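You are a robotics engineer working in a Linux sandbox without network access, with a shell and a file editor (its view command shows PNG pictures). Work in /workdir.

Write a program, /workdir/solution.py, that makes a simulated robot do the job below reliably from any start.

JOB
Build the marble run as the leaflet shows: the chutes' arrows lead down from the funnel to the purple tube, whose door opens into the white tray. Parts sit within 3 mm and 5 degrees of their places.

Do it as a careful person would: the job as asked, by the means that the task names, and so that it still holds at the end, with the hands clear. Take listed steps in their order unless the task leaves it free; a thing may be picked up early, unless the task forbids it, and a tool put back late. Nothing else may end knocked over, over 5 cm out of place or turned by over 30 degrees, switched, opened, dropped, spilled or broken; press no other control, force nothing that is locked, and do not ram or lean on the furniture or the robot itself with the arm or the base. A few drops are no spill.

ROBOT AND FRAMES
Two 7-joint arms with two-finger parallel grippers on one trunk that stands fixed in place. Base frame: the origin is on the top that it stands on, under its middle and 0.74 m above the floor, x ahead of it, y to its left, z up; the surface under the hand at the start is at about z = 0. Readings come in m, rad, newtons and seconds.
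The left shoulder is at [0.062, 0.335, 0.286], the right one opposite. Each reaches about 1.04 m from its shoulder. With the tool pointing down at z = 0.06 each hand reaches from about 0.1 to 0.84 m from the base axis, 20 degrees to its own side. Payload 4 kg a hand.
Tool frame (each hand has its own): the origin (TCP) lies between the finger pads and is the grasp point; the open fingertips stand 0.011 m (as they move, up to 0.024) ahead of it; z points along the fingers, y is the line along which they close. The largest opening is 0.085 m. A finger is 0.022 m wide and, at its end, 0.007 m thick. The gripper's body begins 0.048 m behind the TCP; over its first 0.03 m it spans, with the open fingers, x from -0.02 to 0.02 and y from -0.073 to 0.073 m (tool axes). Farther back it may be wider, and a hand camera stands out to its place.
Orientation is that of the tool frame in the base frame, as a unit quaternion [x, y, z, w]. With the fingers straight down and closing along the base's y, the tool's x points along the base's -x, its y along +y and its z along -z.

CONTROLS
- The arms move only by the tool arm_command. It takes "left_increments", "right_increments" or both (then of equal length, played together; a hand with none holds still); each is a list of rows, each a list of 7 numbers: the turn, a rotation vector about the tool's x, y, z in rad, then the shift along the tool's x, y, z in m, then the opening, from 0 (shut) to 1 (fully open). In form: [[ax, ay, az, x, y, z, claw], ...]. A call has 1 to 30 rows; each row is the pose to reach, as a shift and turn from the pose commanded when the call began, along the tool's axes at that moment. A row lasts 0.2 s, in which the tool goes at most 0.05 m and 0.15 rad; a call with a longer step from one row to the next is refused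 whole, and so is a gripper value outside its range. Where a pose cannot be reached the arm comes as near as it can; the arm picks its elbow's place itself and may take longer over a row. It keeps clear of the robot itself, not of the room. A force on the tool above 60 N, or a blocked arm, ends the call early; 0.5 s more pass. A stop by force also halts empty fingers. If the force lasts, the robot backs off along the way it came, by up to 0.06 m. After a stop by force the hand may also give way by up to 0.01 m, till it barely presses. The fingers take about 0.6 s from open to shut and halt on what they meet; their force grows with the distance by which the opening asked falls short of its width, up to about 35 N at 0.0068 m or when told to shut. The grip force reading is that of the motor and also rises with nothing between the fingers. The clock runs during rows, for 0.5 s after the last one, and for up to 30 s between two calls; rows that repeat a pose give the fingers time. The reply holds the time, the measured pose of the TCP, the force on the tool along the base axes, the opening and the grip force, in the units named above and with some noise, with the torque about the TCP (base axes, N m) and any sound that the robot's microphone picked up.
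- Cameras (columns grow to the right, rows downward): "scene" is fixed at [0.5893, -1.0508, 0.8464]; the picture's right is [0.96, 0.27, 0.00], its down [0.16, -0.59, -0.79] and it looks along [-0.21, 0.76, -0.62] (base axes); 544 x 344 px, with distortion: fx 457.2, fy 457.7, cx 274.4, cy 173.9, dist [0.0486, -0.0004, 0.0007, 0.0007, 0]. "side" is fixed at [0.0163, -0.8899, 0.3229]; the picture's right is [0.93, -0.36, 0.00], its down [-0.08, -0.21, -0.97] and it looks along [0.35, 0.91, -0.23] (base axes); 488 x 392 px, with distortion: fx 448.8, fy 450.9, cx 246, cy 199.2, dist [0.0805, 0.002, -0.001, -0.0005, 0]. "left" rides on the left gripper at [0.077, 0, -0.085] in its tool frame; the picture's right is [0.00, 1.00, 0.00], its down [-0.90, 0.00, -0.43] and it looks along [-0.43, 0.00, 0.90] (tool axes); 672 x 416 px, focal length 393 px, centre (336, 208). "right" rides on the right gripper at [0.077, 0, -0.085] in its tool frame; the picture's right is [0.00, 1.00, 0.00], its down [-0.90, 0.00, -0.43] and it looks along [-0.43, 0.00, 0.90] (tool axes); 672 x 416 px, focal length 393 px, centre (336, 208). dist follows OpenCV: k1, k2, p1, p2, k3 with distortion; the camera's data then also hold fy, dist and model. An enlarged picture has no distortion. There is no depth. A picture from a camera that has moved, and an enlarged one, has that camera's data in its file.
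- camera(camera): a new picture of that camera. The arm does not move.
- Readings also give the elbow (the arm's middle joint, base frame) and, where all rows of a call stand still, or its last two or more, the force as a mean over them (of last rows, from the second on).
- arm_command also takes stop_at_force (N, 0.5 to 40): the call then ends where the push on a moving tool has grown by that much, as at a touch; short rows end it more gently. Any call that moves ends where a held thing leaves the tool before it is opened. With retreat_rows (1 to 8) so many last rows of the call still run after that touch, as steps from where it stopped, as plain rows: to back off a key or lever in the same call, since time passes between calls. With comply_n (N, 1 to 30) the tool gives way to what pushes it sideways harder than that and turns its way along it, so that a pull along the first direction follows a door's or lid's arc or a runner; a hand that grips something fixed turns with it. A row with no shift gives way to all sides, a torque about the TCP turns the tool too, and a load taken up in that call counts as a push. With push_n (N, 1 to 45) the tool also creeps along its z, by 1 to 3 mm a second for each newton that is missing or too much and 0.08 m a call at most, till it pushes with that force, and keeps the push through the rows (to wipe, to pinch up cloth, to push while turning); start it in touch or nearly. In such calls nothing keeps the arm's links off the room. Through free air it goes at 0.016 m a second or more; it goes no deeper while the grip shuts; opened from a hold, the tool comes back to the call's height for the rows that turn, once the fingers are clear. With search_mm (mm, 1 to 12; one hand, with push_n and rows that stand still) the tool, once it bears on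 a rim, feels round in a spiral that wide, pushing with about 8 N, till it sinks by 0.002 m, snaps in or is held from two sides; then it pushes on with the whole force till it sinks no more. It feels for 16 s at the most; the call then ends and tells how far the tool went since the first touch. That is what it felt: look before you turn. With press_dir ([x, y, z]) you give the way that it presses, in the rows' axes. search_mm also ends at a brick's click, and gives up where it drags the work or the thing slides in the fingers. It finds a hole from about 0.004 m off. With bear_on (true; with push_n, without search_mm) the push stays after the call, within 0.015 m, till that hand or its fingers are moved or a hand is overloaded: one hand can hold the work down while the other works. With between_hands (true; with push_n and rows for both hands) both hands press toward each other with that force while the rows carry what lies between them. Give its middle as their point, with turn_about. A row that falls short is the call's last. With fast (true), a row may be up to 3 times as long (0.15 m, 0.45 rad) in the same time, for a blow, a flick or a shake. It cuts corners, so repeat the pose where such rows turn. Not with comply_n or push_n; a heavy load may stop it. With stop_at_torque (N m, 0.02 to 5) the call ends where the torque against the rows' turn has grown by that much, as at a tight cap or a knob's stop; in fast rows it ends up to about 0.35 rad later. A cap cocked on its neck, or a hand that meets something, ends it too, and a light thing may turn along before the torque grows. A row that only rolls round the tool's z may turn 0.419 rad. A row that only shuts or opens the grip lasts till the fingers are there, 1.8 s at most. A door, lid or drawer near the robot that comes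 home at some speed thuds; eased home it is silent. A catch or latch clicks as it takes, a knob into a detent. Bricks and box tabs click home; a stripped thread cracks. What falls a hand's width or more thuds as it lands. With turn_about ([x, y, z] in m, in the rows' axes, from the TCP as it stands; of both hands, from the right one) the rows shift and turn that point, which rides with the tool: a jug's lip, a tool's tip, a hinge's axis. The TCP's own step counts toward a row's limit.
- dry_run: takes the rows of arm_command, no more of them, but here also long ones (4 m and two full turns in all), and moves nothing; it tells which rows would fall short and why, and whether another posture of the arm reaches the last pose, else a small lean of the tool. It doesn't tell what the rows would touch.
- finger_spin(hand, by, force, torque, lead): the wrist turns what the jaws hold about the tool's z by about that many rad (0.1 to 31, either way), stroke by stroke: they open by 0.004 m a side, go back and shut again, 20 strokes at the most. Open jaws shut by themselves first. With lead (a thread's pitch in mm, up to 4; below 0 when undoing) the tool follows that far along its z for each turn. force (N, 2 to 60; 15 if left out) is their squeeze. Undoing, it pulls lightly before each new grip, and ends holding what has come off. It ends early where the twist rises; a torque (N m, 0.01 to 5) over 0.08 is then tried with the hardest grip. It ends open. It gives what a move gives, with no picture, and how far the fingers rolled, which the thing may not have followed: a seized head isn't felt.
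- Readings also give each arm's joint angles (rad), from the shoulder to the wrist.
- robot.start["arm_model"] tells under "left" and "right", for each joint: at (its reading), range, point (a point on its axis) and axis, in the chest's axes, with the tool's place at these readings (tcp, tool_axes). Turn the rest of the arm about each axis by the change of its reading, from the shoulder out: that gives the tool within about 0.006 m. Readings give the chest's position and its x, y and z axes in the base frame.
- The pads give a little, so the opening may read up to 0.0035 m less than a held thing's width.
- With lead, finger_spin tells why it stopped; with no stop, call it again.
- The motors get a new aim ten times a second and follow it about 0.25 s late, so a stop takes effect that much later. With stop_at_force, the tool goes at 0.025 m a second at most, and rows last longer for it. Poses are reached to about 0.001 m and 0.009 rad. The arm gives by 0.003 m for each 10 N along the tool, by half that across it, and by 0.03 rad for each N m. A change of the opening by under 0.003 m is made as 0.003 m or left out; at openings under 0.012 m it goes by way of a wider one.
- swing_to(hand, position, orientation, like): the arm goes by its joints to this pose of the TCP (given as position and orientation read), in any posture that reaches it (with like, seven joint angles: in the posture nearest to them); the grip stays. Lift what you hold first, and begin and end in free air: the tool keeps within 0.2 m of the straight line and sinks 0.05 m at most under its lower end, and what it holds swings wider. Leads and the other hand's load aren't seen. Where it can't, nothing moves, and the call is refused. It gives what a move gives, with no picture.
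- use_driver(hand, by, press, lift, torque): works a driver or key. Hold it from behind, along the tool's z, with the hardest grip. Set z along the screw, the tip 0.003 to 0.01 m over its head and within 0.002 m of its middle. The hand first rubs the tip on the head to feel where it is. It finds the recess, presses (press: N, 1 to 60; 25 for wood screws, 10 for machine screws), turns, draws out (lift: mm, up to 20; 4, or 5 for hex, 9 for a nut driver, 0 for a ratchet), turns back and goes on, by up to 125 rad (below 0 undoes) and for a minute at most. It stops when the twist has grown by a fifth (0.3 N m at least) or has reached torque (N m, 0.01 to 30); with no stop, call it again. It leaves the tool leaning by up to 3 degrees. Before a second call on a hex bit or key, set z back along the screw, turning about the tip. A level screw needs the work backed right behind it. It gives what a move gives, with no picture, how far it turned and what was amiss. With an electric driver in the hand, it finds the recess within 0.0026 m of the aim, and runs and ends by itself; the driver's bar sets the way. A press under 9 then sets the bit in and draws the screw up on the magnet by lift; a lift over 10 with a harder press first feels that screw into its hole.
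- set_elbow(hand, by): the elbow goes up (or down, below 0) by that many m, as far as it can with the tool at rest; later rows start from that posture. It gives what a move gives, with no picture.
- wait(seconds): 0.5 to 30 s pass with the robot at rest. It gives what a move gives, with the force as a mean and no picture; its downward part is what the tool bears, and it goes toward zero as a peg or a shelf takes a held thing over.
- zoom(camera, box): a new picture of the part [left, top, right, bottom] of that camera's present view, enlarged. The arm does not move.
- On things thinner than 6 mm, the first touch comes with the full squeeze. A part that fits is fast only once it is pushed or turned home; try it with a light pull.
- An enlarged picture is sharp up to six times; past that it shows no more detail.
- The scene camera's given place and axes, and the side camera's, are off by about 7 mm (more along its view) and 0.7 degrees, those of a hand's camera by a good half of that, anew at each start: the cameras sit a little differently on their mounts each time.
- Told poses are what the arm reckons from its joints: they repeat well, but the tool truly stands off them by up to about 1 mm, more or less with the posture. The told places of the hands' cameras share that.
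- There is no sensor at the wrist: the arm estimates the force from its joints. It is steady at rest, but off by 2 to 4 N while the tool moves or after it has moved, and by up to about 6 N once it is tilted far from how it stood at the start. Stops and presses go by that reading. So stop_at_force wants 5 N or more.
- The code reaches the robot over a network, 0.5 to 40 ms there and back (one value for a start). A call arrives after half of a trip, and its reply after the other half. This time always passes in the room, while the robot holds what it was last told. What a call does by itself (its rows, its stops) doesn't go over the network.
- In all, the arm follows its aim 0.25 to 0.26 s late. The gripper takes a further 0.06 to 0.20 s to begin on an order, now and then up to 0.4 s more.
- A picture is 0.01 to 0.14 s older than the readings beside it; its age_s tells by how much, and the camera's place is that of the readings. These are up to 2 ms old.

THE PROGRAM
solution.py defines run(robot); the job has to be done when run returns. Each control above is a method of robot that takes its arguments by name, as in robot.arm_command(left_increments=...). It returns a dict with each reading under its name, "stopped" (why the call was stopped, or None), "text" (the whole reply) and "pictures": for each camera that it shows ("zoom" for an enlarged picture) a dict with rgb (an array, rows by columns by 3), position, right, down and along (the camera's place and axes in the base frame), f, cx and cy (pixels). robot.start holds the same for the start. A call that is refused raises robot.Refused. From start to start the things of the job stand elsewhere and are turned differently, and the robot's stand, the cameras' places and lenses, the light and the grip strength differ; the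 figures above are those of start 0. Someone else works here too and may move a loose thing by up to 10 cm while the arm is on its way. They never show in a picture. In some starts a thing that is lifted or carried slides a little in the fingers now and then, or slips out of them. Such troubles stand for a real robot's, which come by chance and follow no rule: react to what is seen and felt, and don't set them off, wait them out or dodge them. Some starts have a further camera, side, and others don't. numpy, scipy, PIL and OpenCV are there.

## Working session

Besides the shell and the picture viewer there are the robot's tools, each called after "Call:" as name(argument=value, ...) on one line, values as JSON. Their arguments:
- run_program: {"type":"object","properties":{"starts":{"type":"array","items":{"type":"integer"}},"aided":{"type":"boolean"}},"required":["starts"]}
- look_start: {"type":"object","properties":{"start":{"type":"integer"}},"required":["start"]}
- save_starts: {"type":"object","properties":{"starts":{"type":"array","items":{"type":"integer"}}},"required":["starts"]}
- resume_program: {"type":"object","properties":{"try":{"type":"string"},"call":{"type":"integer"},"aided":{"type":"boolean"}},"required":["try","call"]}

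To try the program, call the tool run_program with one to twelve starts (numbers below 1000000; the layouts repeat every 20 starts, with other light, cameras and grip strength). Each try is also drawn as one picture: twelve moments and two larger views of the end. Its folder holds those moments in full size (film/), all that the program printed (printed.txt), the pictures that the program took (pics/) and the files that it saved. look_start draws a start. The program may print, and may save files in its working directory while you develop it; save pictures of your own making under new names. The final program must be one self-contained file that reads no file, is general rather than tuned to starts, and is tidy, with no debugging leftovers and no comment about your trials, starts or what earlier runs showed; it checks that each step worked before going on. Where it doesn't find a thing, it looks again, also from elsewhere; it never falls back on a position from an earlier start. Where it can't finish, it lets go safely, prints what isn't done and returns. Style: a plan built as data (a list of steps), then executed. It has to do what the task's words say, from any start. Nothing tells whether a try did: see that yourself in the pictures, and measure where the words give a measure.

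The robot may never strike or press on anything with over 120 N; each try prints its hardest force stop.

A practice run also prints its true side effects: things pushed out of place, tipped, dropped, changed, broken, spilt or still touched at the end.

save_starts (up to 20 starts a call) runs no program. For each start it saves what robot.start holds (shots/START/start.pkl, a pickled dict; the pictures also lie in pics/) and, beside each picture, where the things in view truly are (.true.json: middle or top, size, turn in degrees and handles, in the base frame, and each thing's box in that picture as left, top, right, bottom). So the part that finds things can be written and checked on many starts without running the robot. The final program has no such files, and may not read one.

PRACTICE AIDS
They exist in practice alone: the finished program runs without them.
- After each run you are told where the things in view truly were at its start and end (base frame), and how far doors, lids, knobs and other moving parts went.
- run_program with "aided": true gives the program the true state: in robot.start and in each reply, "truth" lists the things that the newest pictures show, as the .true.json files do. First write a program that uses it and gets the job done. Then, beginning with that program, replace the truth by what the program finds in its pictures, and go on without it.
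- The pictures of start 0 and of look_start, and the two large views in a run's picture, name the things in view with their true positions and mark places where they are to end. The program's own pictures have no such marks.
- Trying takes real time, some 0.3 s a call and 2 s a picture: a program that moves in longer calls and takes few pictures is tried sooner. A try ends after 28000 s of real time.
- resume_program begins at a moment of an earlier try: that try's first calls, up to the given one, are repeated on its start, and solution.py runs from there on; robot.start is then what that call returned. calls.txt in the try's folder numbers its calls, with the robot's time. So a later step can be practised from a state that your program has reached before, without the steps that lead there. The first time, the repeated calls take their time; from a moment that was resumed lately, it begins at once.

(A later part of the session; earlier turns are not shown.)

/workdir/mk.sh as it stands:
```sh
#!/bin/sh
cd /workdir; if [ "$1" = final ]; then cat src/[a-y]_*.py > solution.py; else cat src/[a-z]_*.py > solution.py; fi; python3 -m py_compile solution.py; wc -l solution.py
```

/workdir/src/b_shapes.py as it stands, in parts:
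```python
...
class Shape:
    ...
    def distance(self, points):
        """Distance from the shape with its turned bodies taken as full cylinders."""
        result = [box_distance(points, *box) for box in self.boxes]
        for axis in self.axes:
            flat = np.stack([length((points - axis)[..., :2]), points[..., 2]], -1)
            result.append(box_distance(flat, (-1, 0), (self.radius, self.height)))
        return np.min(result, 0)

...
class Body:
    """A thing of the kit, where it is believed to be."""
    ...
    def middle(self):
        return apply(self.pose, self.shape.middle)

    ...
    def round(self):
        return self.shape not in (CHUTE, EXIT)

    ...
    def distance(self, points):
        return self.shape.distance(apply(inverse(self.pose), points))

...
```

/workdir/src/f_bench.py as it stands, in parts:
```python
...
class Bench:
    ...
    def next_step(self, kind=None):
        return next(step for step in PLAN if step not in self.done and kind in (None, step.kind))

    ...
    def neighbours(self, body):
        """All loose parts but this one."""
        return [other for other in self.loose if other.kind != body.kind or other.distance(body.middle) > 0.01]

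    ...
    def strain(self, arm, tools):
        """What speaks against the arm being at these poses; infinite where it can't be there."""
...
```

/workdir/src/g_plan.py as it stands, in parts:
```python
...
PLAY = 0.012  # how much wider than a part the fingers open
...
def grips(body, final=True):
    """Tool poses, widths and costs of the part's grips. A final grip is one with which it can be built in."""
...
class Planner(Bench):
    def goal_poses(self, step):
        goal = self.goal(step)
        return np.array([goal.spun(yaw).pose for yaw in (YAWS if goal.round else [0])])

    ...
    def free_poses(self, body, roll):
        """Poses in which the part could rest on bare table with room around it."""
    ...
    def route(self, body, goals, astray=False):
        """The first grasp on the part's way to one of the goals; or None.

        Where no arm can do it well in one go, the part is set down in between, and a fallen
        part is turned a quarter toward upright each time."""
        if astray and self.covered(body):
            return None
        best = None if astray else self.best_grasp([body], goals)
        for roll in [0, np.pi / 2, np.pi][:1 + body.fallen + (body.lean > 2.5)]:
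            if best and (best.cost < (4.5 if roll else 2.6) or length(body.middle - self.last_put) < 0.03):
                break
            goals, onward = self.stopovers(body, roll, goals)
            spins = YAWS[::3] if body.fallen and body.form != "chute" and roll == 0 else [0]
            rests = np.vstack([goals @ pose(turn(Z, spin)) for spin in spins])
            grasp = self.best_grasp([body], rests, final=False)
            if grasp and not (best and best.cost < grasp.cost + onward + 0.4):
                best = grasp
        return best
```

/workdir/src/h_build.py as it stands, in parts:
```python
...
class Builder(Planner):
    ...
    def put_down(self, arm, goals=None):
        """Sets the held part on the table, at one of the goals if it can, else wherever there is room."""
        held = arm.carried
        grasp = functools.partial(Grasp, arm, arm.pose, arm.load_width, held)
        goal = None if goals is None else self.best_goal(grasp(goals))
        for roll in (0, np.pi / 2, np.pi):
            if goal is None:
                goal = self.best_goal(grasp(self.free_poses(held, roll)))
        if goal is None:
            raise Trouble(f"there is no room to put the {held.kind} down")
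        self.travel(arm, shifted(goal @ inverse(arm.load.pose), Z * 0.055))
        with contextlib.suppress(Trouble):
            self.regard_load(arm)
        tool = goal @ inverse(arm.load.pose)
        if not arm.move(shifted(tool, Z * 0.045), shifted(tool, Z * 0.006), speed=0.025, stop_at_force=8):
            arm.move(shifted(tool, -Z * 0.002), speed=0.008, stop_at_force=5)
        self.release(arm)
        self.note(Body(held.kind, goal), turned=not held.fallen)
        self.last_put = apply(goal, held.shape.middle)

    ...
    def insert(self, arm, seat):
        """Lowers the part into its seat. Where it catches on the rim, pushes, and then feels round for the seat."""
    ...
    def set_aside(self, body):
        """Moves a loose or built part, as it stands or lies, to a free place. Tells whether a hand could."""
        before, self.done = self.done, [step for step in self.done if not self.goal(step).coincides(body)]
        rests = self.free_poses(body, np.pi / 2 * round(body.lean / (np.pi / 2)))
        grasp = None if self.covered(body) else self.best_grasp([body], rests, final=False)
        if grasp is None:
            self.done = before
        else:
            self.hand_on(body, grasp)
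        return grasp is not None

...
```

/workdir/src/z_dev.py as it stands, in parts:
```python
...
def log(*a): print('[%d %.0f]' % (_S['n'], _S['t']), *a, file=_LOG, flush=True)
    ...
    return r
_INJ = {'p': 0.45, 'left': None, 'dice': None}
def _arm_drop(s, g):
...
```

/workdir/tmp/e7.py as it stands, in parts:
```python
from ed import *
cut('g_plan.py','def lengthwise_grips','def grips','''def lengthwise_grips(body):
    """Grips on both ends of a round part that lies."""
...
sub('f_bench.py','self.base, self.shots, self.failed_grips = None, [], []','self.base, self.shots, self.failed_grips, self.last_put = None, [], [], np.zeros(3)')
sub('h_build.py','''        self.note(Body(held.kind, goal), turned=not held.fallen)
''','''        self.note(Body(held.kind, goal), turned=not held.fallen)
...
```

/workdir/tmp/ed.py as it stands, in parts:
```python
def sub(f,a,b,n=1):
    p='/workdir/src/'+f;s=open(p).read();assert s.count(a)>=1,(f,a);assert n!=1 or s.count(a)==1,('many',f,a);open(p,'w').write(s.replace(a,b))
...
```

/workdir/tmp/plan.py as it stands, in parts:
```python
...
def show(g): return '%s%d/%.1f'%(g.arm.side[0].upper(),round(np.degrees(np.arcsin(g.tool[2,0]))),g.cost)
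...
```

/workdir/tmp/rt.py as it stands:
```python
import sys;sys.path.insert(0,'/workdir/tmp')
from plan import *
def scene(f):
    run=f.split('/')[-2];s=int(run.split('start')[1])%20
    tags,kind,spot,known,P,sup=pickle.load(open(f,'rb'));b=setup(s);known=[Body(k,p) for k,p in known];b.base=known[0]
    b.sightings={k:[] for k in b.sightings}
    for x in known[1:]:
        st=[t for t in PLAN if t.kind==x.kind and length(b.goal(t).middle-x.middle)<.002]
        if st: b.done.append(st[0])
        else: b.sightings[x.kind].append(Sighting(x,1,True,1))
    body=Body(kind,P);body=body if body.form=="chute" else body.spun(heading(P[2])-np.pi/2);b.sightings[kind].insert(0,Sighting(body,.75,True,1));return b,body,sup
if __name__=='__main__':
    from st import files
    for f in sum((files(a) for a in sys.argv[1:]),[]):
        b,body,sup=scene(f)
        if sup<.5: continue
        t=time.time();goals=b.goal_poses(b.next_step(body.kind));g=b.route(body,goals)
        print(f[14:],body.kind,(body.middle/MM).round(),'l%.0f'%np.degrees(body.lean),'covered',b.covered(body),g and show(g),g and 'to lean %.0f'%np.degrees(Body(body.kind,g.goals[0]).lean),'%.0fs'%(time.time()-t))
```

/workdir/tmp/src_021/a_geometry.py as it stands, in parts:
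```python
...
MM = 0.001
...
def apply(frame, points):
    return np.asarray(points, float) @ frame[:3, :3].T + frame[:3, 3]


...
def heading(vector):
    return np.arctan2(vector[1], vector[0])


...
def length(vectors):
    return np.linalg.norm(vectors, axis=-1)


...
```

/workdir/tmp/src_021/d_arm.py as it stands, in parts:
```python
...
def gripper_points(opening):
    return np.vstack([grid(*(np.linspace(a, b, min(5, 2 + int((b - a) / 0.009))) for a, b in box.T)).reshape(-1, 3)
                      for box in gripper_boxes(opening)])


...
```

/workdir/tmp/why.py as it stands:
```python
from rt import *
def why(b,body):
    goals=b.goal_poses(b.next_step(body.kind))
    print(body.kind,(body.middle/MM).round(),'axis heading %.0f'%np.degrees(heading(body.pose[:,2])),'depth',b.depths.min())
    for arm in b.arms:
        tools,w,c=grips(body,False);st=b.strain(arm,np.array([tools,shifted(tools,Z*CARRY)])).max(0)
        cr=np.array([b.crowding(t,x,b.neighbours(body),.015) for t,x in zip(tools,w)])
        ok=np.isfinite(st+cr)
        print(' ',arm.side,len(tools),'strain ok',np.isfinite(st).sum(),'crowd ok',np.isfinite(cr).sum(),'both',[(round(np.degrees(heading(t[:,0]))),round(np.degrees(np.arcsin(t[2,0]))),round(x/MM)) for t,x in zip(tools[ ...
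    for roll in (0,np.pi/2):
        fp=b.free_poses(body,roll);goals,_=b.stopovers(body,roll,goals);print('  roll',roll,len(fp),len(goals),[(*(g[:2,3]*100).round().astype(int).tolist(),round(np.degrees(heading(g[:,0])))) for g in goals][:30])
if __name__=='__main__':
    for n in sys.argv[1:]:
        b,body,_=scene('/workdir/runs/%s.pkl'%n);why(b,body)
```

```bash
cd /workdir; python3 - <<'E'
import sys;sys.path.insert(0,'tmp')
from rt import *
b,body,_=scene('/workdir/tmp/x_start5/stray_748.pkl')
tools,w,c=grips(body,False)
for t,x in list(zip(tools,w))[88:]:
    local=gripper_points(x+PLAY);P=apply(t,local);m=0.1*np.clip(length(local)-.04,0,.08)
    print(round(np.degrees(heading(t[:,0]))),round(np.degrees(np.arcsin(t[2,0]))),round(x/MM),[float(b.strain(a,t).round(1)) for a in b.arms],[(o.kind,round(float((o.distance(np.maximum(P,(-1,-1,o.middle[2])))-m).min()/MM),1)) for o in [b.base]+b.built+b.neighbours(body) if (o.distance(np.maximum(P,(-1,-1,o.middle[2])))-m).min()<.002])
E
python3 tmp/why.py ../tmp/x_start5/stray_110 | cut -c1-500
```

```text
-72 0 40 [inf, 0.0] [('blue chute', -7.5), ('orange chute', -0.2), ('yellow tube', -10.6)]
-72 12 40 [inf, 0.1] [('blue chute', -0.5), ('yellow tube', -1.3)]
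-72 -12 40 [0.2, 0.0] [('green chute', 0.1), ('blue chute', -10.6), ('orange chute', -9.2), ('yellow tube', -18.6)]
-72 24 40 [inf, 1.4] [('yellow tube', -1.9)]
-72 -24 40 [0.0, 0.0] [('green chute', -11.5), ('yellow tube', -6.8), ('blue chute', -18.1), ('yellow tube', -15.2), ('orange chute', -16.3), ('yellow tube', -20.7), ('pink roof', -16.3)]
-72 36 40 [inf, inf] []
-72 -36 40 [0.0, 0.0] [('yellow tube', -2.0), ('yellow tube', -9.7), ('green chute', -16.6), ('yellow tube', -23.0), ('blue chute', -24.1), ('yellow tube', -24.5), ('orange chute', -25.0), ('yellow tube', -20.0), ('pink roof', -24.1)]
-72 45 40 [inf, inf] []
-72 -45 40 [0.0, 0.0] [('wooden base', -3.9), ('yellow tube', -8.0), ('purple tube', -0.8), ('yellow tube', -21.7), ('green chute', -22.8), ('yellow tube', -24.0), ('blue chute', -24.1), ('yellow tube', -22.8), ('orange chute', -24.5), ('yellow tube', -21.8), ('pink roof', -24.1)]
-72 54 40 [inf, inf] []
-72 62 40 [inf, inf] []
108 0 40 [inf, 0.0] [('blue chute', -2.1), ('yellow tube', -10.6)]
108 12 40 [0.2, 0.0] [('green chute', 0.1), ('blue chute', -10.6), ('yellow tube', -18.6)]
108 -12 40 [inf, 0.1] []
108 24 40 [0.2, 0.0] [('green chute', -11.5), ('blue chute', -18.1), ('yellow tube', -15.2), ('orange chute', -16.2), ('yellow tube', -20.7)]
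108 -24 40 [inf, 1.4] []
108 36 40 [0.3, 0.0] [('yellow tube', -2.0), ('green chute', -16.6), ('blue chute', -18.2), ('yellow tube', -24.5), ('orange chute', -25.0), ('yellow tube', -20.0), ('pink roof', -23.7)]
108 -36 40 [inf, inf] []
108 45 40 [0.4, 0.0] [('yellow tube', -8.0), ('purple tube', -0.8), ('green chute', -22.8), ('yellow tube', -0.1), ('blue chute', -19.5), ('yellow tube', -22.8), ('orange chute', -24.5), ('yellow tube', -21.8), ('pink roof', -20.4)]
108 -45 40 [inf, inf] []
108 54 40 [0.5, 0.4] [('yellow tube', -15.7), ('purple tube', -11.2), ('yellow tube', -5.3), ('green chute', -22.2), ('yellow tube', -9.2), ('blue chute', -22.0), ('yellow tube', -23.6), ('orange chute', -23.6), ('yellow tube', -18.2), ('pink roof', -22.0)]
108 62 40 [0.5, inf] [('yellow tube', -15.8), ('purple tube', -16.2), ('yellow tube', -7.4), ('green chute', -22.4), ('yellow tube', -23.1), ('blue chute', -23.1), ('yellow tube', -24.3), ('orange chute', -24.3), ('yellow tube', -16.4), ('pink roof', -23.1)]
purple tube [466. -11.  22.] axis heading 67 depth 0.49
  left 1056 strain ok 612 crowd ok 324 both [(-113, 0, 36), (-113, 0, 36), (-113, 0, 36), (-113, -12, 36), (-113, -12, 36), (-113, -12, 36), (-113, -24, 36), (-113, -24, 36), (-113, -24, 36), (-113, -36, 36), (-113, -36, 36), (-113, -36, 36), (-113, -45, 36), (-113, -45, 36), (-113, -45, 36), (-98, -12, 36), (-98, -24, 36), (-98, -24, 36), (-98, -36, 36), (-98, -36, 36), (-98, -36, 36), (-83, -36, 36), (-68, 24, 36), (-53, 12, 36), (-53, 12, 36), (-38, 0, 36), (-38, 0, 36), (-38, 0, 36), (-38, 1
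  right 1056 strain ok 635 crowd ok 324 both [(-113, 0, 36), (-113, 0, 36), (-113, 0, 36), (-113, -12, 36), (-113, -12, 36), (-113, -12, 36), (-113, -24, 36), (-113, -24, 36), (-113, -24, 36), (-98, -12, 36), (-98, -24, 36), (-98, -24, 36), (-98, -36, 36), (-98, -36, 36), (-98, -36, 36), (-83, -36, 36), (-68, 24, 36), (-68, 36, 36), (-68, 36, 36), (-68, 45, 36), (-68, 45, 36), (-68, 54, 36), (-53, 12, 36), (-53, 12, 36), (-53, 24, 36), (-53, 24, 36), (-53, 24, 36), (-53, 36, 36), (-53, 36, 36), 
  roll 0 80 30 [(45, -10, -114), (45, -8, -167), (40, -15, -129), (41, 1, -129), (39, -15, 130), (44, 1, 126), (41, -14, -180), (44, 0, 111), (45, -6, 88), (30, -6, -121), (45, -8, -37), (37, -16, 108), (44, 0, -46), (33, -13, -165), (43, 2, -162), (32, -12, 174), (34, -13, 123), (43, 2, 93), (39, -15, 63), (29, -8, -165), (42, 1, -34), (31, -11, -131), (28, -8, -127), (33, -15, -104), (36, -14, 78), (45, -8, 6), (30, -9, -69), (36, -14, 164), (44, 5, 91), (31, -12, -77)]
  roll 1.5707963267948966 80 15 [(44, 0, -162), (33, -11, -77), (41, -17, -180), (32, -11, -78), (33, -14, -93), (21, -16, 99), (47, -11, -114), (29, -6, 93), (46, 2, -46), (42, -17, -129), (32, -8, -69), (35, -17, 164), (39, -18, -158), (43, -1, -129), (37, -1, 169)]
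```

```bash
cd /workdir/tmp && cat > e8.py <<'E'
from ed import *
sub('g_plan.py','for roll in [0, np.pi / 2, np.pi][:1 + body.fallen + (body.lean > 2.5)]:','for roll in [0, np.pi / 2, body.lean] if body.fallen else [0]:')
sub('g_plan.py',' and body.form != "chute" and roll == 0 else [0]',' and body.form != "chute" else [0]')
sub('h_build.py','self.free_poses(body, np.pi / 2 * round(body.lean / (np.pi / 2)))','self.free_poses(body, body.lean)')
sub('h_build.py','for roll in (0, np.pi / 2, np.pi):','for roll in (0, np.pi / 2, held.lean):')
E
python3 e8.py; cd ..; ./mk.sh; python3 - <<'E'
import sys;sys.path.insert(0,'tmp')
from rt import *
for n in (748,863,110):
    t=time.time();b,body,_=scene('/workdir/tmp/x_start5/stray_%d.pkl'%n);g=b.route(body,b.goal_poses(b.next_step(body.kind)),True);print(len(b.done),g and (show(g),g.width,np.degrees(Body(body.kind,g.goals[0]).lean)),time.time()-t)
E
cat > tmp/fks.sh <<'E'
#!/bin/bash
# usage: fks.sh "args1" "args2" ... ; two at a time
cd /workdir; export OMP_NUM_THREADS=1
printf '%s\n' "$@" | xargs -P2 -I{} sh -c 'set -- {}; timeout 1500 python3 -u tmp/fake.py {} > tmp/o$1.txt 2>&1'
for a in "$@"; do set -- $a; echo "## $a"; cut -c1-330 tmp/o$1.txt | uniq -c | sed 's/^ *1 //; s/Trying again, as //' | tail -n 22; tail -n1 tmp/fk$1/log.txt; done
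E
chmod +x tmp/fks.sh; tmp/fks.sh "5 p=0.3 near=0.6 seed=3" "1 p=0.3 near=0.6 seed=5" "2 p=0.3 near=0.7 seed=6" "6 p=0.3 near=0.5 seed=7" > tmp/o.txt 2>&1; cat tmp/o.txt
```

```text
1995 solution.py
10 ('R-12/4.9', np.float64(0.040272979140250034), np.float64(64.36106105977565)) 14.194413185119629
5 ('R0/4.8', np.float64(0.0402871001802264), np.float64(64.5719203362022)) 13.236341714859009
0 ('L-36/5.2', np.float64(0.036), np.float64(89.99999999999999)) 18.954268217086792
Still running in the background as job /tmp/bash_jobs.1000/0e7638df990f (pid 7824).
```

```bash
cd /workdir; cat tmp/o.txt
```

```text
## 5 p=0.3 near=0.6 seed=3
   fell purple tube [152.6 171.4  22. ] lean 180 on base [ -20. -134.   22.]
the left arm stopped on its way: the held thing left the tool.
the purple tube does not stand on the table.
   fell yellow tube [292.1  94.4  32. ] lean 90 on base [52.  8. 32.]
a part does not sit as it should.
   fell blue chute [422.1 130.1  32. ] lean 90 on base [ 12. 137.  32.]
the left arm stopped on its way: the held thing left the tool.
The marble run is built.
END [('blu', 0, 70, 112), ('gre', -27, 23, 76), ('ora', 27, 23, 148), ('pin', 55, 70, 181), ('pin', 0, -25, 217), ('pur', 0, -25, 40), ('red', -27, 23, 184), ('tea', -55, 70, 217), ('yel', 0, -25, 112), ('yel', -55, 70, 148), ('yel', -55, 70, 40), ('yel', 55, 70, 76), ('yel', 55, 70, 40)]
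[648 733] END real 307 cpu 304 pics 212
## 1 p=0.3 near=0.6 seed=5
a part does not sit as it should.
   fell blue chute [ 98.2 126.2  18. ] lean 90 on base [-212. -271.   18.]
the right arm stopped on its way: the held thing left the tool.
   fell blue chute [349.4  36.7  36. ] lean 0 on base [-101.  -29.   36.]
the right arm stopped on its way: the held thing left the tool.
The marble run is built.
END [('blu', 0, 70, 112), ('gre', -27, 23, 76), ('ora', 28, 23, 148), ('pin', 0, -25, 217), ('pin', 55, 70, 181), ('pur', 0, -25, 40), ('red', -27, 23, 184), ('tea', -55, 70, 217), ('yel', 55, 70, 76), ('yel', -55, 70, 148), ('yel', 55, 70, 40), ('yel', -55, 70, 40), ('yel', 0, -25, 112)]
[561 624] END real 279 cpu 274 pics 180
## 2 p=0.3 near=0.7 seed=6
   fell pink roof [ 500.6 -281.5   18. ] lean 90 on base [157. 121.  18.]
the right arm stopped on its way: the held thing left the tool.
The marble run is built.
END [('blu', 0, 70, 112), ('gre', -27, 23, 76), ('ora', 27, 23, 148), ('pin', 55, 70, 181), ('pin', 0, -25, 217), ('pur', 0, -25, 40), ('red', -27, 23, 184), ('tea', -55, 70, 217), ('yel', -55, 70, 148), ('yel', 55, 70, 76), ('yel', -55, 70, 40), ('yel', 0, -25, 112), ('yel', 55, 70, 40)]
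[422 471] END real 84 cpu 82 pics 136
## 6 p=0.3 near=0.5 seed=7
   fell green chute [386.3 361.8  22. ] lean 180 on base [ 155. -135.   22.]
the left arm stopped on its way: the held thing left the tool.
   fell yellow tube [246.4 143.1  32. ] lean 90 on base [-56.  17.  32.]
a part does not sit as it should.
The marble run is built.
END [('blu', 0, 70, 112), ('gre', -27, 23, 76), ('ora', 27, 23, 148), ('pin', 55, 70, 181), ('pin', 0, -25, 217), ('pur', 0, -25, 40), ('red', -27, 23, 184), ('tea', -55, 70, 217), ('yel', -55, 70, 40), ('yel', 55, 70, 40), ('yel', 0, -25, 112), ('yel', -55, 70, 148), ('yel', 55, 70, 76)]
[621 691] END real 288 cpu 285 pics 204
```

```bash
cd /workdir; sed -i "s/_INJ = {'p': 0.45/_INJ = {'p': 0.0/" src/z_dev.py; ./mk.sh
```

```text
1995 solution.py
```

Call:
run_program(starts=[17,1000,1001,1002,1005,1006,1009,1015])

```text
start 17: the program ran to its end; ended at 1057 s after 585 calls; force stops 0; side effects: none; picture: runs/022_start17/film.png
truly, at the start (base frame, m): marble run base middle [0.358, 0.13, 0.015], turned -90.0 degrees; purple exit tube middle [0.447, -0.003, 0.022], turned -134.0 degrees; yellow tube middle [0.236, -0.02, 0.022], turned 42.0 degrees; yellow tube middle [0.116, -0.036, 0.022], turned 110.0 degrees; yellow tube middle [0.359, -0.137, 0.022], turned 3.0 degrees; yellow tube middle [0.131, 0.115, 0.022], turned 16.0 degrees; yellow tube middle [0.36, -0.019, 0.022], turned 116.0 degrees; green chute middle [0.393, 0.307, 0.022], turned -96.0 degrees; blue chute middle [0.192, 0.301, 0.022], turned -89.0 degrees; orange chute middle [0.496, 0.342, 0.022], turned 96.0 degrees; red chute middle [0.285, 0.348, 0.022], turned 76.0 degrees; teal funnel middle [0.278, -0.178, 0.019],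 turned 70.0 degrees; pink turret roof middle [0.384, -0.081, 0.019], turned 75.0 degrees; pink turret roof middle [0.509, -0.011, 0.019], turned -12.0 degrees; blue marble middle [0.608, -0.13, 0.017], turned 90.0 degrees; green marble middle [0.608, -0.16, 0.017], turned 90.0 degrees
truly, at the end (base frame, m): marble run base middle [0.358, 0.13, 0.015], turned -90.0 degrees; purple exit tube middle [0.333, 0.13, 0.04], turned 180.0 degrees; yellow tube middle [0.428, 0.075, 0.076], turned 72.0 degrees; yellow tube middle [0.333, 0.13, 0.112], turned 154.0 degrees; yellow tube middle [0.428, 0.075, 0.04], turned 33.0 degrees; yellow tube middle [0.429, 0.185, 0.148], turned -45.0 degrees; yellow tube middle [0.429, 0.185, 0.04], turned 148.0 degrees; green chute middle [0.381, 0.157, 0.076], turned -150.0 degrees; blue chute middle [0.428, 0.13, 0.112], turned 89.0 degrees; orange chute middle [0.38, 0.103, 0.148], turned -30.0 degrees; red chute middle [0.381, 0.158, 0.184], turned -150.0 degrees; teal funnel middle [0.428, 0.186, 0.217], turned 115.0 degrees; pink turret roof middle [0.428, 0.075, 0.181], turned 90.0 degrees; pink turret roof middle [0.333, 0.13, 0.217], turned 13.0 degrees; venus ball middle [0.423, -0.387, 0.038], turned 110.0 degrees; jupiter ball middle [0.421, -0.325, 0.052], turned -170.0 degrees
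Trying again, as a part does not sit as it should.
Trying again, as the yellow tube is no longer where it was.
Trying again, as the pink roof did not come up with the hand.
The marble run is built.

start 1000: the program ran to its end; ended at 618 s after 376 calls; force stops 0; side effects: none; picture: runs/022_start1000/film.png
truly, at the start (base frame, m): marble run base middle [0.354, -0.013, 0.015], turned -96.0 degrees; purple exit tube middle [0.337, -0.223, 0.022], turned 144.0 degrees; yellow tube middle [0.283, -0.387, 0.022], turned 30.0 degrees; yellow tube middle [0.247, -0.245, 0.022], turned 3.0 degrees; yellow tube middle [0.292, -0.314, 0.022], turned 137.0 degrees; yellow tube middle [0.183, -0.36, 0.022], turned -132.0 degrees; yellow tube middle [0.429, -0.398, 0.022], turned -126.0 degrees; green chute middle [0.365, 0.195, 0.022], turned -77.0 degrees; blue chute middle [0.136, 0.105, 0.022], turned -79.0 degrees; orange chute middle [0.443, 0.214, 0.022], turned 88.0 degrees; red chute middle [0.124, -0.13, 0.022], turned -45.0 degrees; teal funnel middle [0.508, -0.338, 0.019], turned -16.0 degrees; pink turret roof middle [0.401, -0.284, 0.019], turned 21.0 degrees; pink turret roof middle [0.438, -0.223, 0.019], turned -100.0 degrees; jupiter ball middle [0.421, -0.475, 0.052], turned -170.0 degrees; venus ball middle [0.423, -0.537, 0.038], turned 110.0 degrees
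truly, at the end (base frame, m): marble run base middle [0.354, -0.013, 0.015], turned -96.0 degrees; purple exit tube middle [0.329, -0.011, 0.04], turned 173.0 degrees; yellow tube middle [0.418, -0.075, 0.076], turned 40.0 degrees; yellow tube middle [0.43, 0.035, 0.04], turned 13.0 degrees; yellow tube middle [0.418, -0.074, 0.04], turned 161.0 degrees; yellow tube middle [0.43, 0.034, 0.148], turned -77.0 degrees; yellow tube middle [0.329, -0.01, 0.112], turned -72.0 degrees; green chute middle [0.38, 0.012, 0.076], turned -156.0 degrees; blue chute middle [0.424, -0.02, 0.112], turned 84.0 degrees; orange chute middle [0.374, -0.042, 0.148], turned -36.0 degrees; red chute middle [0.38, 0.012, 0.184], turned -157.0 degrees; teal funnel middle [0.43, 0.034, 0.217], turned 23.0 degrees; pink turret roof middle [0.329, -0.009, 0.217], turned 60.0 degrees; pink turret roof middle [0.418, -0.074, 0.181], turned -76.0 degrees; jupiter ball middle [0.421, -0.475, 0.052], turned -170.0 degrees; venus ball middle [0.423, -0.537, 0.038], turned 110.0 degrees
The marble run is built.

start 1001: the program ran to its end; ended at 1357 s after 885 calls; force stops 0; side effects: none; picture: runs/022_start1001/film.png
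truly, at the start (base frame, m): marble run base middle [0.387, -0.061, 0.015], turned -85.0 degrees; purple exit tube middle [0.264, -0.388, 0.022], turned 153.0 degrees; yellow tube middle [0.202, -0.241, 0.022], turned -6.0 degrees; yellow tube middle [0.374, -0.346, 0.022], turned -41.0 degrees; yellow tube middle [0.293, -0.289, 0.022], turned 161.0 degrees; yellow tube middle [0.335, -0.192, 0.022], turned -75.0 degrees; yellow tube middle [0.437, -0.271, 0.022], turned 157.0 degrees; green chute middle [0.192, -0.019, 0.022], turned 82.0 degrees; blue chute middle [0.152, 0.147, 0.022], turned -103.0 degrees; orange chute middle [0.442, 0.199, 0.022], turned 71.0 degrees; red chute middle [0.306, 0.186, 0.022], turned 60.0 degrees; teal funnel middle [0.144, -0.157, 0.019], turned -21.0 degrees; pink turret roof middle [0.516, -0.445, 0.019], turned -163.0 degrees; pink turret roof middle [0.416, -0.205, 0.019], turned -114.0 degrees; jupiter ball middle [0.421, -0.525, 0.052], turned -170.0 degrees; venus ball middle [0.423, -0.587, 0.038], turned 110.0 degrees
truly, at the end (base frame, m): marble run base middle [0.387, -0.062, 0.015], turned -85.0 degrees; purple exit tube middle [0.362, -0.064, 0.04], turned -174.0 degrees; yellow tube middle [0.461, -0.111, 0.076], turned 14.0 degrees; yellow tube middle [0.361, -0.064, 0.112], turned 12.0 degrees; yellow tube middle [0.452, -0.001, 0.148], turned -160.0 degrees; yellow tube middle [0.461, -0.11, 0.04], turned -56.0 degrees; yellow tube middle [0.452, -0.001, 0.04], turned -168.0 degrees; green chute middle [0.406, -0.032, 0.076], turned -145.0 degrees; blue chute middle [0.457, -0.056, 0.112], turned 95.0 degrees; orange chute middle [0.411, -0.087, 0.148], turned -25.0 degrees; red chute middle [0.404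, -0.031, 0.189], turned -142.0 degrees; teal funnel middle [0.194, -0.098, 0.019], turned -58.0 degrees; pink turret roof middle [0.359, -0.067, 0.218], turned -104.0 degrees; pink turret roof middle [0.462, -0.11, 0.181], turned -99.0 degrees; jupiter ball middle [0.421, -0.525, 0.052], turned -170.0 degrees; venus ball middle [0.423, -0.587, 0.038], turned 110.0 degrees
Trying again, as the teal funnel did not go into its seat.
Trying again, as the seat of the teal funnel is not where it was.
Trying again, as the seat of the teal funnel is not where it was.
Trying again, as the seat of the teal funnel is not where it was.
Trying again, as the seat of the teal funnel is not where it was.
Trying again, as the seat of the teal funnel is not where it was.
Trying again, as the seat of the teal funnel is not where it was.
Trying again, as the seat of the teal funnel is not where it was.
Trying again, as the seat of the teal funnel is not where it was.
Trying again, as the seat of the teal funnel is not where it was.
Trying again, as the seat of the teal funnel is not where it was.
Trying again, as the seat of the teal funnel is not where it was.
Trying again, as the seat of the teal funnel is not where it was.
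Trying again, as the seat of the teal funnel is not where it was.
Trying again, as the seat of the teal funnel is not where it was.
Giving up, as the teal funnel has been tried too often.
Not done: the teal funnel on level 6, over the left socket.

start 1002: the program ran to its end; ended at 632 s after 382 calls; force stops 0; side effects: none; picture: runs/022_start1002/film.png
truly, at the start (base frame, m): marble run base middle [0.374, -0.129, 0.015], turned -88.0 degrees; purple exit tube middle [0.443, -0.328, 0.022], turned -3.0 degrees; yellow tube middle [0.222, -0.289, 0.022], turned -27.0 degrees; yellow tube middle [0.201, -0.09, 0.022], turned 87.0 degrees; yellow tube middle [0.55, -0.354, 0.022], turned 57.0 degrees; yellow tube middle [0.145, -0.179, 0.022], turned -44.0 degrees; yellow tube middle [0.41, -0.411, 0.022], turned 44.0 degrees; green chute middle [0.403, 0.131, 0.022], turned -90.0 degrees; blue chute middle [0.133, 0.149, 0.022], turned -10.0 degrees; orange chute middle [0.507, 0.08, 0.022], turned 97.0 degrees; red chute middle [0.171, -0.019, 0.022], turned 10.0 degrees; teal funnel middle [0.329, -0.442, 0.019], turned 10.0 degrees; pink turret roof middle [0.502, -0.258, 0.019], turned 123.0 degrees; pink turret roof middle [0.339, -0.304, 0.019], turned -159.0 degrees; jupiter ball middle [0.421, -0.575, 0.052], turned -170.0 degrees; marble run leaflet middle [0.676, -0.056, 0.133], turned -90.0 degrees
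truly, at the end (base frame, m): marble run base middle [0.373, -0.129, 0.015], turned -88.0 degrees; purple exit tube middle [0.348, -0.13, 0.04], turned -178.0 degrees; yellow tube middle [0.349, -0.13, 0.112], turned -10.0 degrees; yellow tube middle [0.446, -0.181, 0.04], turned 58.0 degrees; yellow tube middle [0.442, -0.071, 0.04], turned 90.0 degrees; yellow tube middle [0.446, -0.181, 0.076], turned 63.0 degrees; yellow tube middle [0.442, -0.071, 0.148], turned 92.0 degrees; green chute middle [0.395, -0.101, 0.076], turned -148.0 degrees; blue chute middle [0.444, -0.126, 0.112], turned 92.0 degrees; orange chute middle [0.397, -0.155, 0.148], turned -28.0 degrees; red chute middle [0.395, -0.1, 0.184], turned -148.0 degrees; teal funnel middle [0.442, -0.071, 0.217], turned 72.0 degrees; pink turret roof middle [0.446, -0.181, 0.181], turned 140.0 degrees; pink turret roof middle [0.348, -0.129, 0.217], turned -156.0 degrees; jupiter ball middle [0.421, -0.575, 0.052], turned -170.0 degrees; venus ball middle [0.423, -0.637, 0.038], turned 110.0 degrees
The marble run is built.

start 1005: the program ran to its end; ended at 660 s after 384 calls; force stops 0; side effects: none; picture: runs/022_start1005/film.png
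truly, at the start (base frame, m): marble run base middle [0.286, 0.147, 0.015], turned -92.0 degrees; purple exit tube middle [0.252, -0.162, 0.022], turned 22.0 degrees; yellow tube middle [0.211, 0.292, 0.022], turned -44.0 degrees; yellow tube middle [0.117, 0.009, 0.022], turned 76.0 degrees; yellow tube middle [0.309, 0.019, 0.022], turned -175.0 degrees; yellow tube middle [0.204, -0.086, 0.022], turned 38.0 degrees; yellow tube middle [0.47, -0.198, 0.022], turned -107.0 degrees; green chute middle [0.312, 0.387, 0.022], turned -102.0 degrees; blue chute middle [0.168, 0.41, 0.022], turned -105.0 degrees; orange chute middle [0.393, 0.36, 0.022], turned 100.0 degrees; red chute middle [0.094, 0.133, 0.022], turned -89.0 degrees; teal funnel middle [0.095, -0.22, 0.019], turned -144.0 degrees; pink turret roof middle [0.377, -0.058, 0.019], turned 148.0 degrees; pink turret roof middle [0.247, -0.012, 0.019], turned -148.0 degrees; blue marble middle [0.558, -0.13, 0.017], turned 90.0 degrees; green marble middle [0.558, -0.16, 0.017], turned 90.0 degrees
truly, at the end (base frame, m): marble run base middle [0.286, 0.147, 0.015], turned -92.0 degrees; purple exit tube middle [0.261, 0.148, 0.04], turned 180.0 degrees; yellow tube middle [0.261, 0.148, 0.112], turned -46.0 degrees; yellow tube middle [0.358, 0.199, 0.148], turned 119.0 degrees; yellow tube middle [0.359, 0.199, 0.04], turned -133.0 degrees; yellow tube middle [0.354, 0.089, 0.04], turned 37.0 degrees; yellow tube middle [0.354, 0.089, 0.076], turned -138.0 degrees; green chute middle [0.31, 0.174, 0.076], turned -152.0 degrees; blue chute middle [0.356, 0.144, 0.112], turned 88.0 degrees; orange chute middle [0.307, 0.119, 0.148], turned -33.0 degrees; red chute middle [0.309, 0.173, 0.184],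 turned -153.0 degrees; teal funnel middle [0.358, 0.198, 0.217], turned -147.0 degrees; pink turret roof middle [0.353, 0.089, 0.181], turned 162.0 degrees; pink turret roof middle [0.26, 0.148, 0.217], turned -122.0 degrees; solar system leaflet middle [0.607, -0.58, 0.133], turned -90.0 degrees; venus ball middle [0.373, -0.387, 0.038], turned 110.0 degrees
Trying again, as the left arm stopped on its way: stopped in row 23 (left hand): the held thing left the tool; the commanded pose is now the measured one.
The marble run is built.

start 1006: the program ran to its end; ended at 675 s after 405 calls; force stops 0; side effects: none; picture: runs/022_start1006/film.png
truly, at the start (base frame, m): marble run base middle [0.26, 0.2, 0.015], turned 93.0 degrees; purple exit tube middle [0.537, -0.092, 0.022], turned 168.0 degrees; yellow tube middle [0.356, 0.057, 0.022], turned -149.0 degrees; yellow tube middle [0.286, -0.027, 0.022], turned -170.0 degrees; yellow tube middle [0.447, 0.011, 0.022], turned -43.0 degrees; yellow tube middle [0.091, -0.056, 0.022], turned 117.0 degrees; yellow tube middle [0.5, 0.09, 0.022], turned 180.0 degrees; green chute middle [0.399, 0.382, 0.022], turned -90.0 degrees; blue chute middle [0.136, 0.472, 0.022], turned 148.0 degrees; orange chute middle [0.494, 0.361, 0.022], turned 77.0 degrees; red chute middle [0.285, 0.389, 0.022], turned 77.0 degrees; teal funnel middle [0.264, -0.125, 0.019], turned -1.0 degrees; pink turret roof middle [0.183, 0.022, 0.019], turned 124.0 degrees; pink turret roof middle [0.386, -0.111, 0.019], turned 152.0 degrees; marble run leaflet middle [0.665, 0.272, 0.133], turned -95.0 degrees; jupiter ball middle [0.421, -0.275, 0.052], turned -170.0 degrees
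truly, at the end (base frame, m): marble run base middle [0.26, 0.2, 0.015], turned 93.0 degrees; purple exit tube middle [0.285, 0.202, 0.04], turned 3.0 degrees; yellow tube middle [0.193, 0.141, 0.04], turned -147.0 degrees; yellow tube middle [0.187, 0.251, 0.04], turned -167.0 degrees; yellow tube middle [0.187, 0.251, 0.076], turned 5.0 degrees; yellow tube middle [0.193, 0.142, 0.148], turned 151.0 degrees; yellow tube middle [0.285, 0.202, 0.112], turned -177.0 degrees; green chute middle [0.239, 0.171, 0.076], turned 33.0 degrees; blue chute middle [0.19, 0.196, 0.112], turned -87.0 degrees; orange chute middle [0.237, 0.226, 0.148], turned 153.0 degrees; red chute middle [0.239, 0.172, 0.184], turned 33.0 degrees; teal funnel middle [0.193, 0.142, 0.217], turned -13.0 degrees; pink turret roof middle [0.188, 0.251, 0.181], turned 113.0 degrees; pink turret roof middle [0.286, 0.201, 0.217], turned 125.0 degrees; sun ball middle [0.35, -0.721, 0.063], turned 30.0 degrees; saturn ball middle [0.423, -0.723, 0.048], turned 150.0 degrees
The marble run is built.

start 1009: the program ran to its end; ended at 649 s after 399 calls; force stops 0; side effects: none; picture: runs/022_start1009/film.png
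truly, at the start (base frame, m): marble run base middle [0.391, -0.003, 0.015], turned 137.0 degrees; purple exit tube middle [0.236, -0.189, 0.022], turned -88.0 degrees; yellow tube middle [0.133, 0.047, 0.022], turned 43.0 degrees; yellow tube middle [0.294, -0.274, 0.022], turned 6.0 degrees; yellow tube middle [0.202, 0.0, 0.022], turned -2.0 degrees; yellow tube middle [0.529, -0.24, 0.022], turned -32.0 degrees; yellow tube middle [0.425, -0.334, 0.022], turned -22.0 degrees; green chute middle [0.394, 0.232, 0.022], turned -97.0 degrees; blue chute middle [0.188, 0.282, 0.022], turned 41.0 degrees; orange chute middle [0.515, 0.224, 0.022], turned 88.0 degrees; red chute middle [0.311, 0.225, 0.022], turned 90.0 degrees; teal funnel middle [0.334, -0.345, 0.019], turned 82.0 degrees; pink turret roof middle [0.391, -0.21, 0.019], turned -72.0 degrees; pink turret roof middle [0.206, -0.272, 0.019], turned 130.0 degrees; jupiter ball middle [0.421, -0.425, 0.052], turned -170.0 degrees; venus ball middle [0.423, -0.487, 0.038], turned 110.0 degrees
truly, at the end (base frame, m): marble run base middle [0.391, -0.003, 0.015], turned 137.0 degrees; purple exit tube middle [0.408, 0.015, 0.04], turned 47.0 degrees; yellow tube middle [0.383, -0.092, 0.04], turned 23.0 degrees; yellow tube middle [0.303, -0.017, 0.04], turned 15.0 degrees; yellow tube middle [0.303, -0.017, 0.076], turned 15.0 degrees; yellow tube middle [0.383, -0.091, 0.148], turned 10.0 degrees; green chute middle [0.396, -0.038, 0.076], turned 77.0 degrees; blue chute middle [0.343, -0.054, 0.112], turned -43.0 degrees; orange chute middle [0.356, 0.0, 0.148], turned -163.0 degrees; red chute middle [0.396, -0.038, 0.184], turned 76.0 degrees; teal funnel middle [0.383, -0.091, 0.217], turned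 85.0 degrees; pink turret roof middle [0.303, -0.016, 0.181], turned -40.0 degrees; pink turret roof middle [0.409, 0.016, 0.217], turned 161.0 degrees; jupiter ball middle [0.421, -0.425, 0.052], turned -170.0 degrees; venus ball middle [0.423, -0.487, 0.038], turned 110.0 degrees; moon ball middle [0.348, -0.487, 0.04], turned 70.0 degrees
The marble run is built.

start 1015: the program ran to its end; ended at 679 s after 403 calls; force stops 0; side effects: none; picture: runs/022_start1015/film.png
truly, at the start (base frame, m): marble run base middle [0.325, 0.148, 0.015], turned -87.0 degrees; purple exit tube middle [0.12, 0.174, 0.022], turned 51.0 degrees; yellow tube middle [0.222, -0.065, 0.022], turned -104.0 degrees; yellow tube middle [0.365, 0.016, 0.022], turned 35.0 degrees; yellow tube middle [0.334, -0.062, 0.022], turned -161.0 degrees; yellow tube middle [0.158, 0.099, 0.022], turned -115.0 degrees; yellow tube middle [0.133, -0.227, 0.022], turned -76.0 degrees; green chute middle [0.353, 0.358, 0.022], turned -90.0 degrees; blue chute middle [0.135, 0.426, 0.022], turned -8.0 degrees; orange chute middle [0.467, 0.441, 0.022], turned -94.0 degrees; red chute middle [0.277, 0.356, 0.022], turned 103.0 degrees; teal funnel middle [0.43, -0.242, 0.019], turned 81.0 degrees; pink turret roof middle [0.375, -0.142, 0.019], turned 157.0 degrees; pink turret roof middle [0.152, -0.095, 0.019], turned 76.0 degrees; blue marble middle [0.558, -0.13, 0.017], turned 90.0 degrees; green marble middle [0.558, -0.16, 0.017], turned 90.0 degrees
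truly, at the end (base frame, m): marble run base middle [0.325, 0.147, 0.015], turned -87.0 degrees; purple exit tube middle [0.3, 0.146, 0.04], turned -178.0 degrees; yellow tube middle [0.398, 0.096, 0.076], turned -71.0 degrees; yellow tube middle [0.398, 0.096, 0.04], turned 38.0 degrees; yellow tube middle [0.3, 0.147, 0.112], turned -143.0 degrees; yellow tube middle [0.393, 0.206, 0.04], turned -127.0 degrees; yellow tube middle [0.393, 0.206, 0.148], turned -14.0 degrees; green chute middle [0.347, 0.176, 0.076], turned -148.0 degrees; blue chute middle [0.395, 0.151, 0.112], turned 92.0 degrees; orange chute middle [0.349, 0.121, 0.148], turned -28.0 degrees; red chute middle [0.347, 0.177, 0.184], turned -148.0 degrees; teal funnel middle [0.394, 0.206, 0.217], turned 113.0 degrees; pink turret roof middle [0.398, 0.095, 0.181], turned 174.0 degrees; pink turret roof middle [0.301, 0.147, 0.217], turned 108.0 degrees; solar system leaflet middle [0.607, -0.58, 0.133], turned -90.0 degrees; venus ball middle [0.373, -0.387, 0.038], turned 110.0 degrees
The marble run is built.
```

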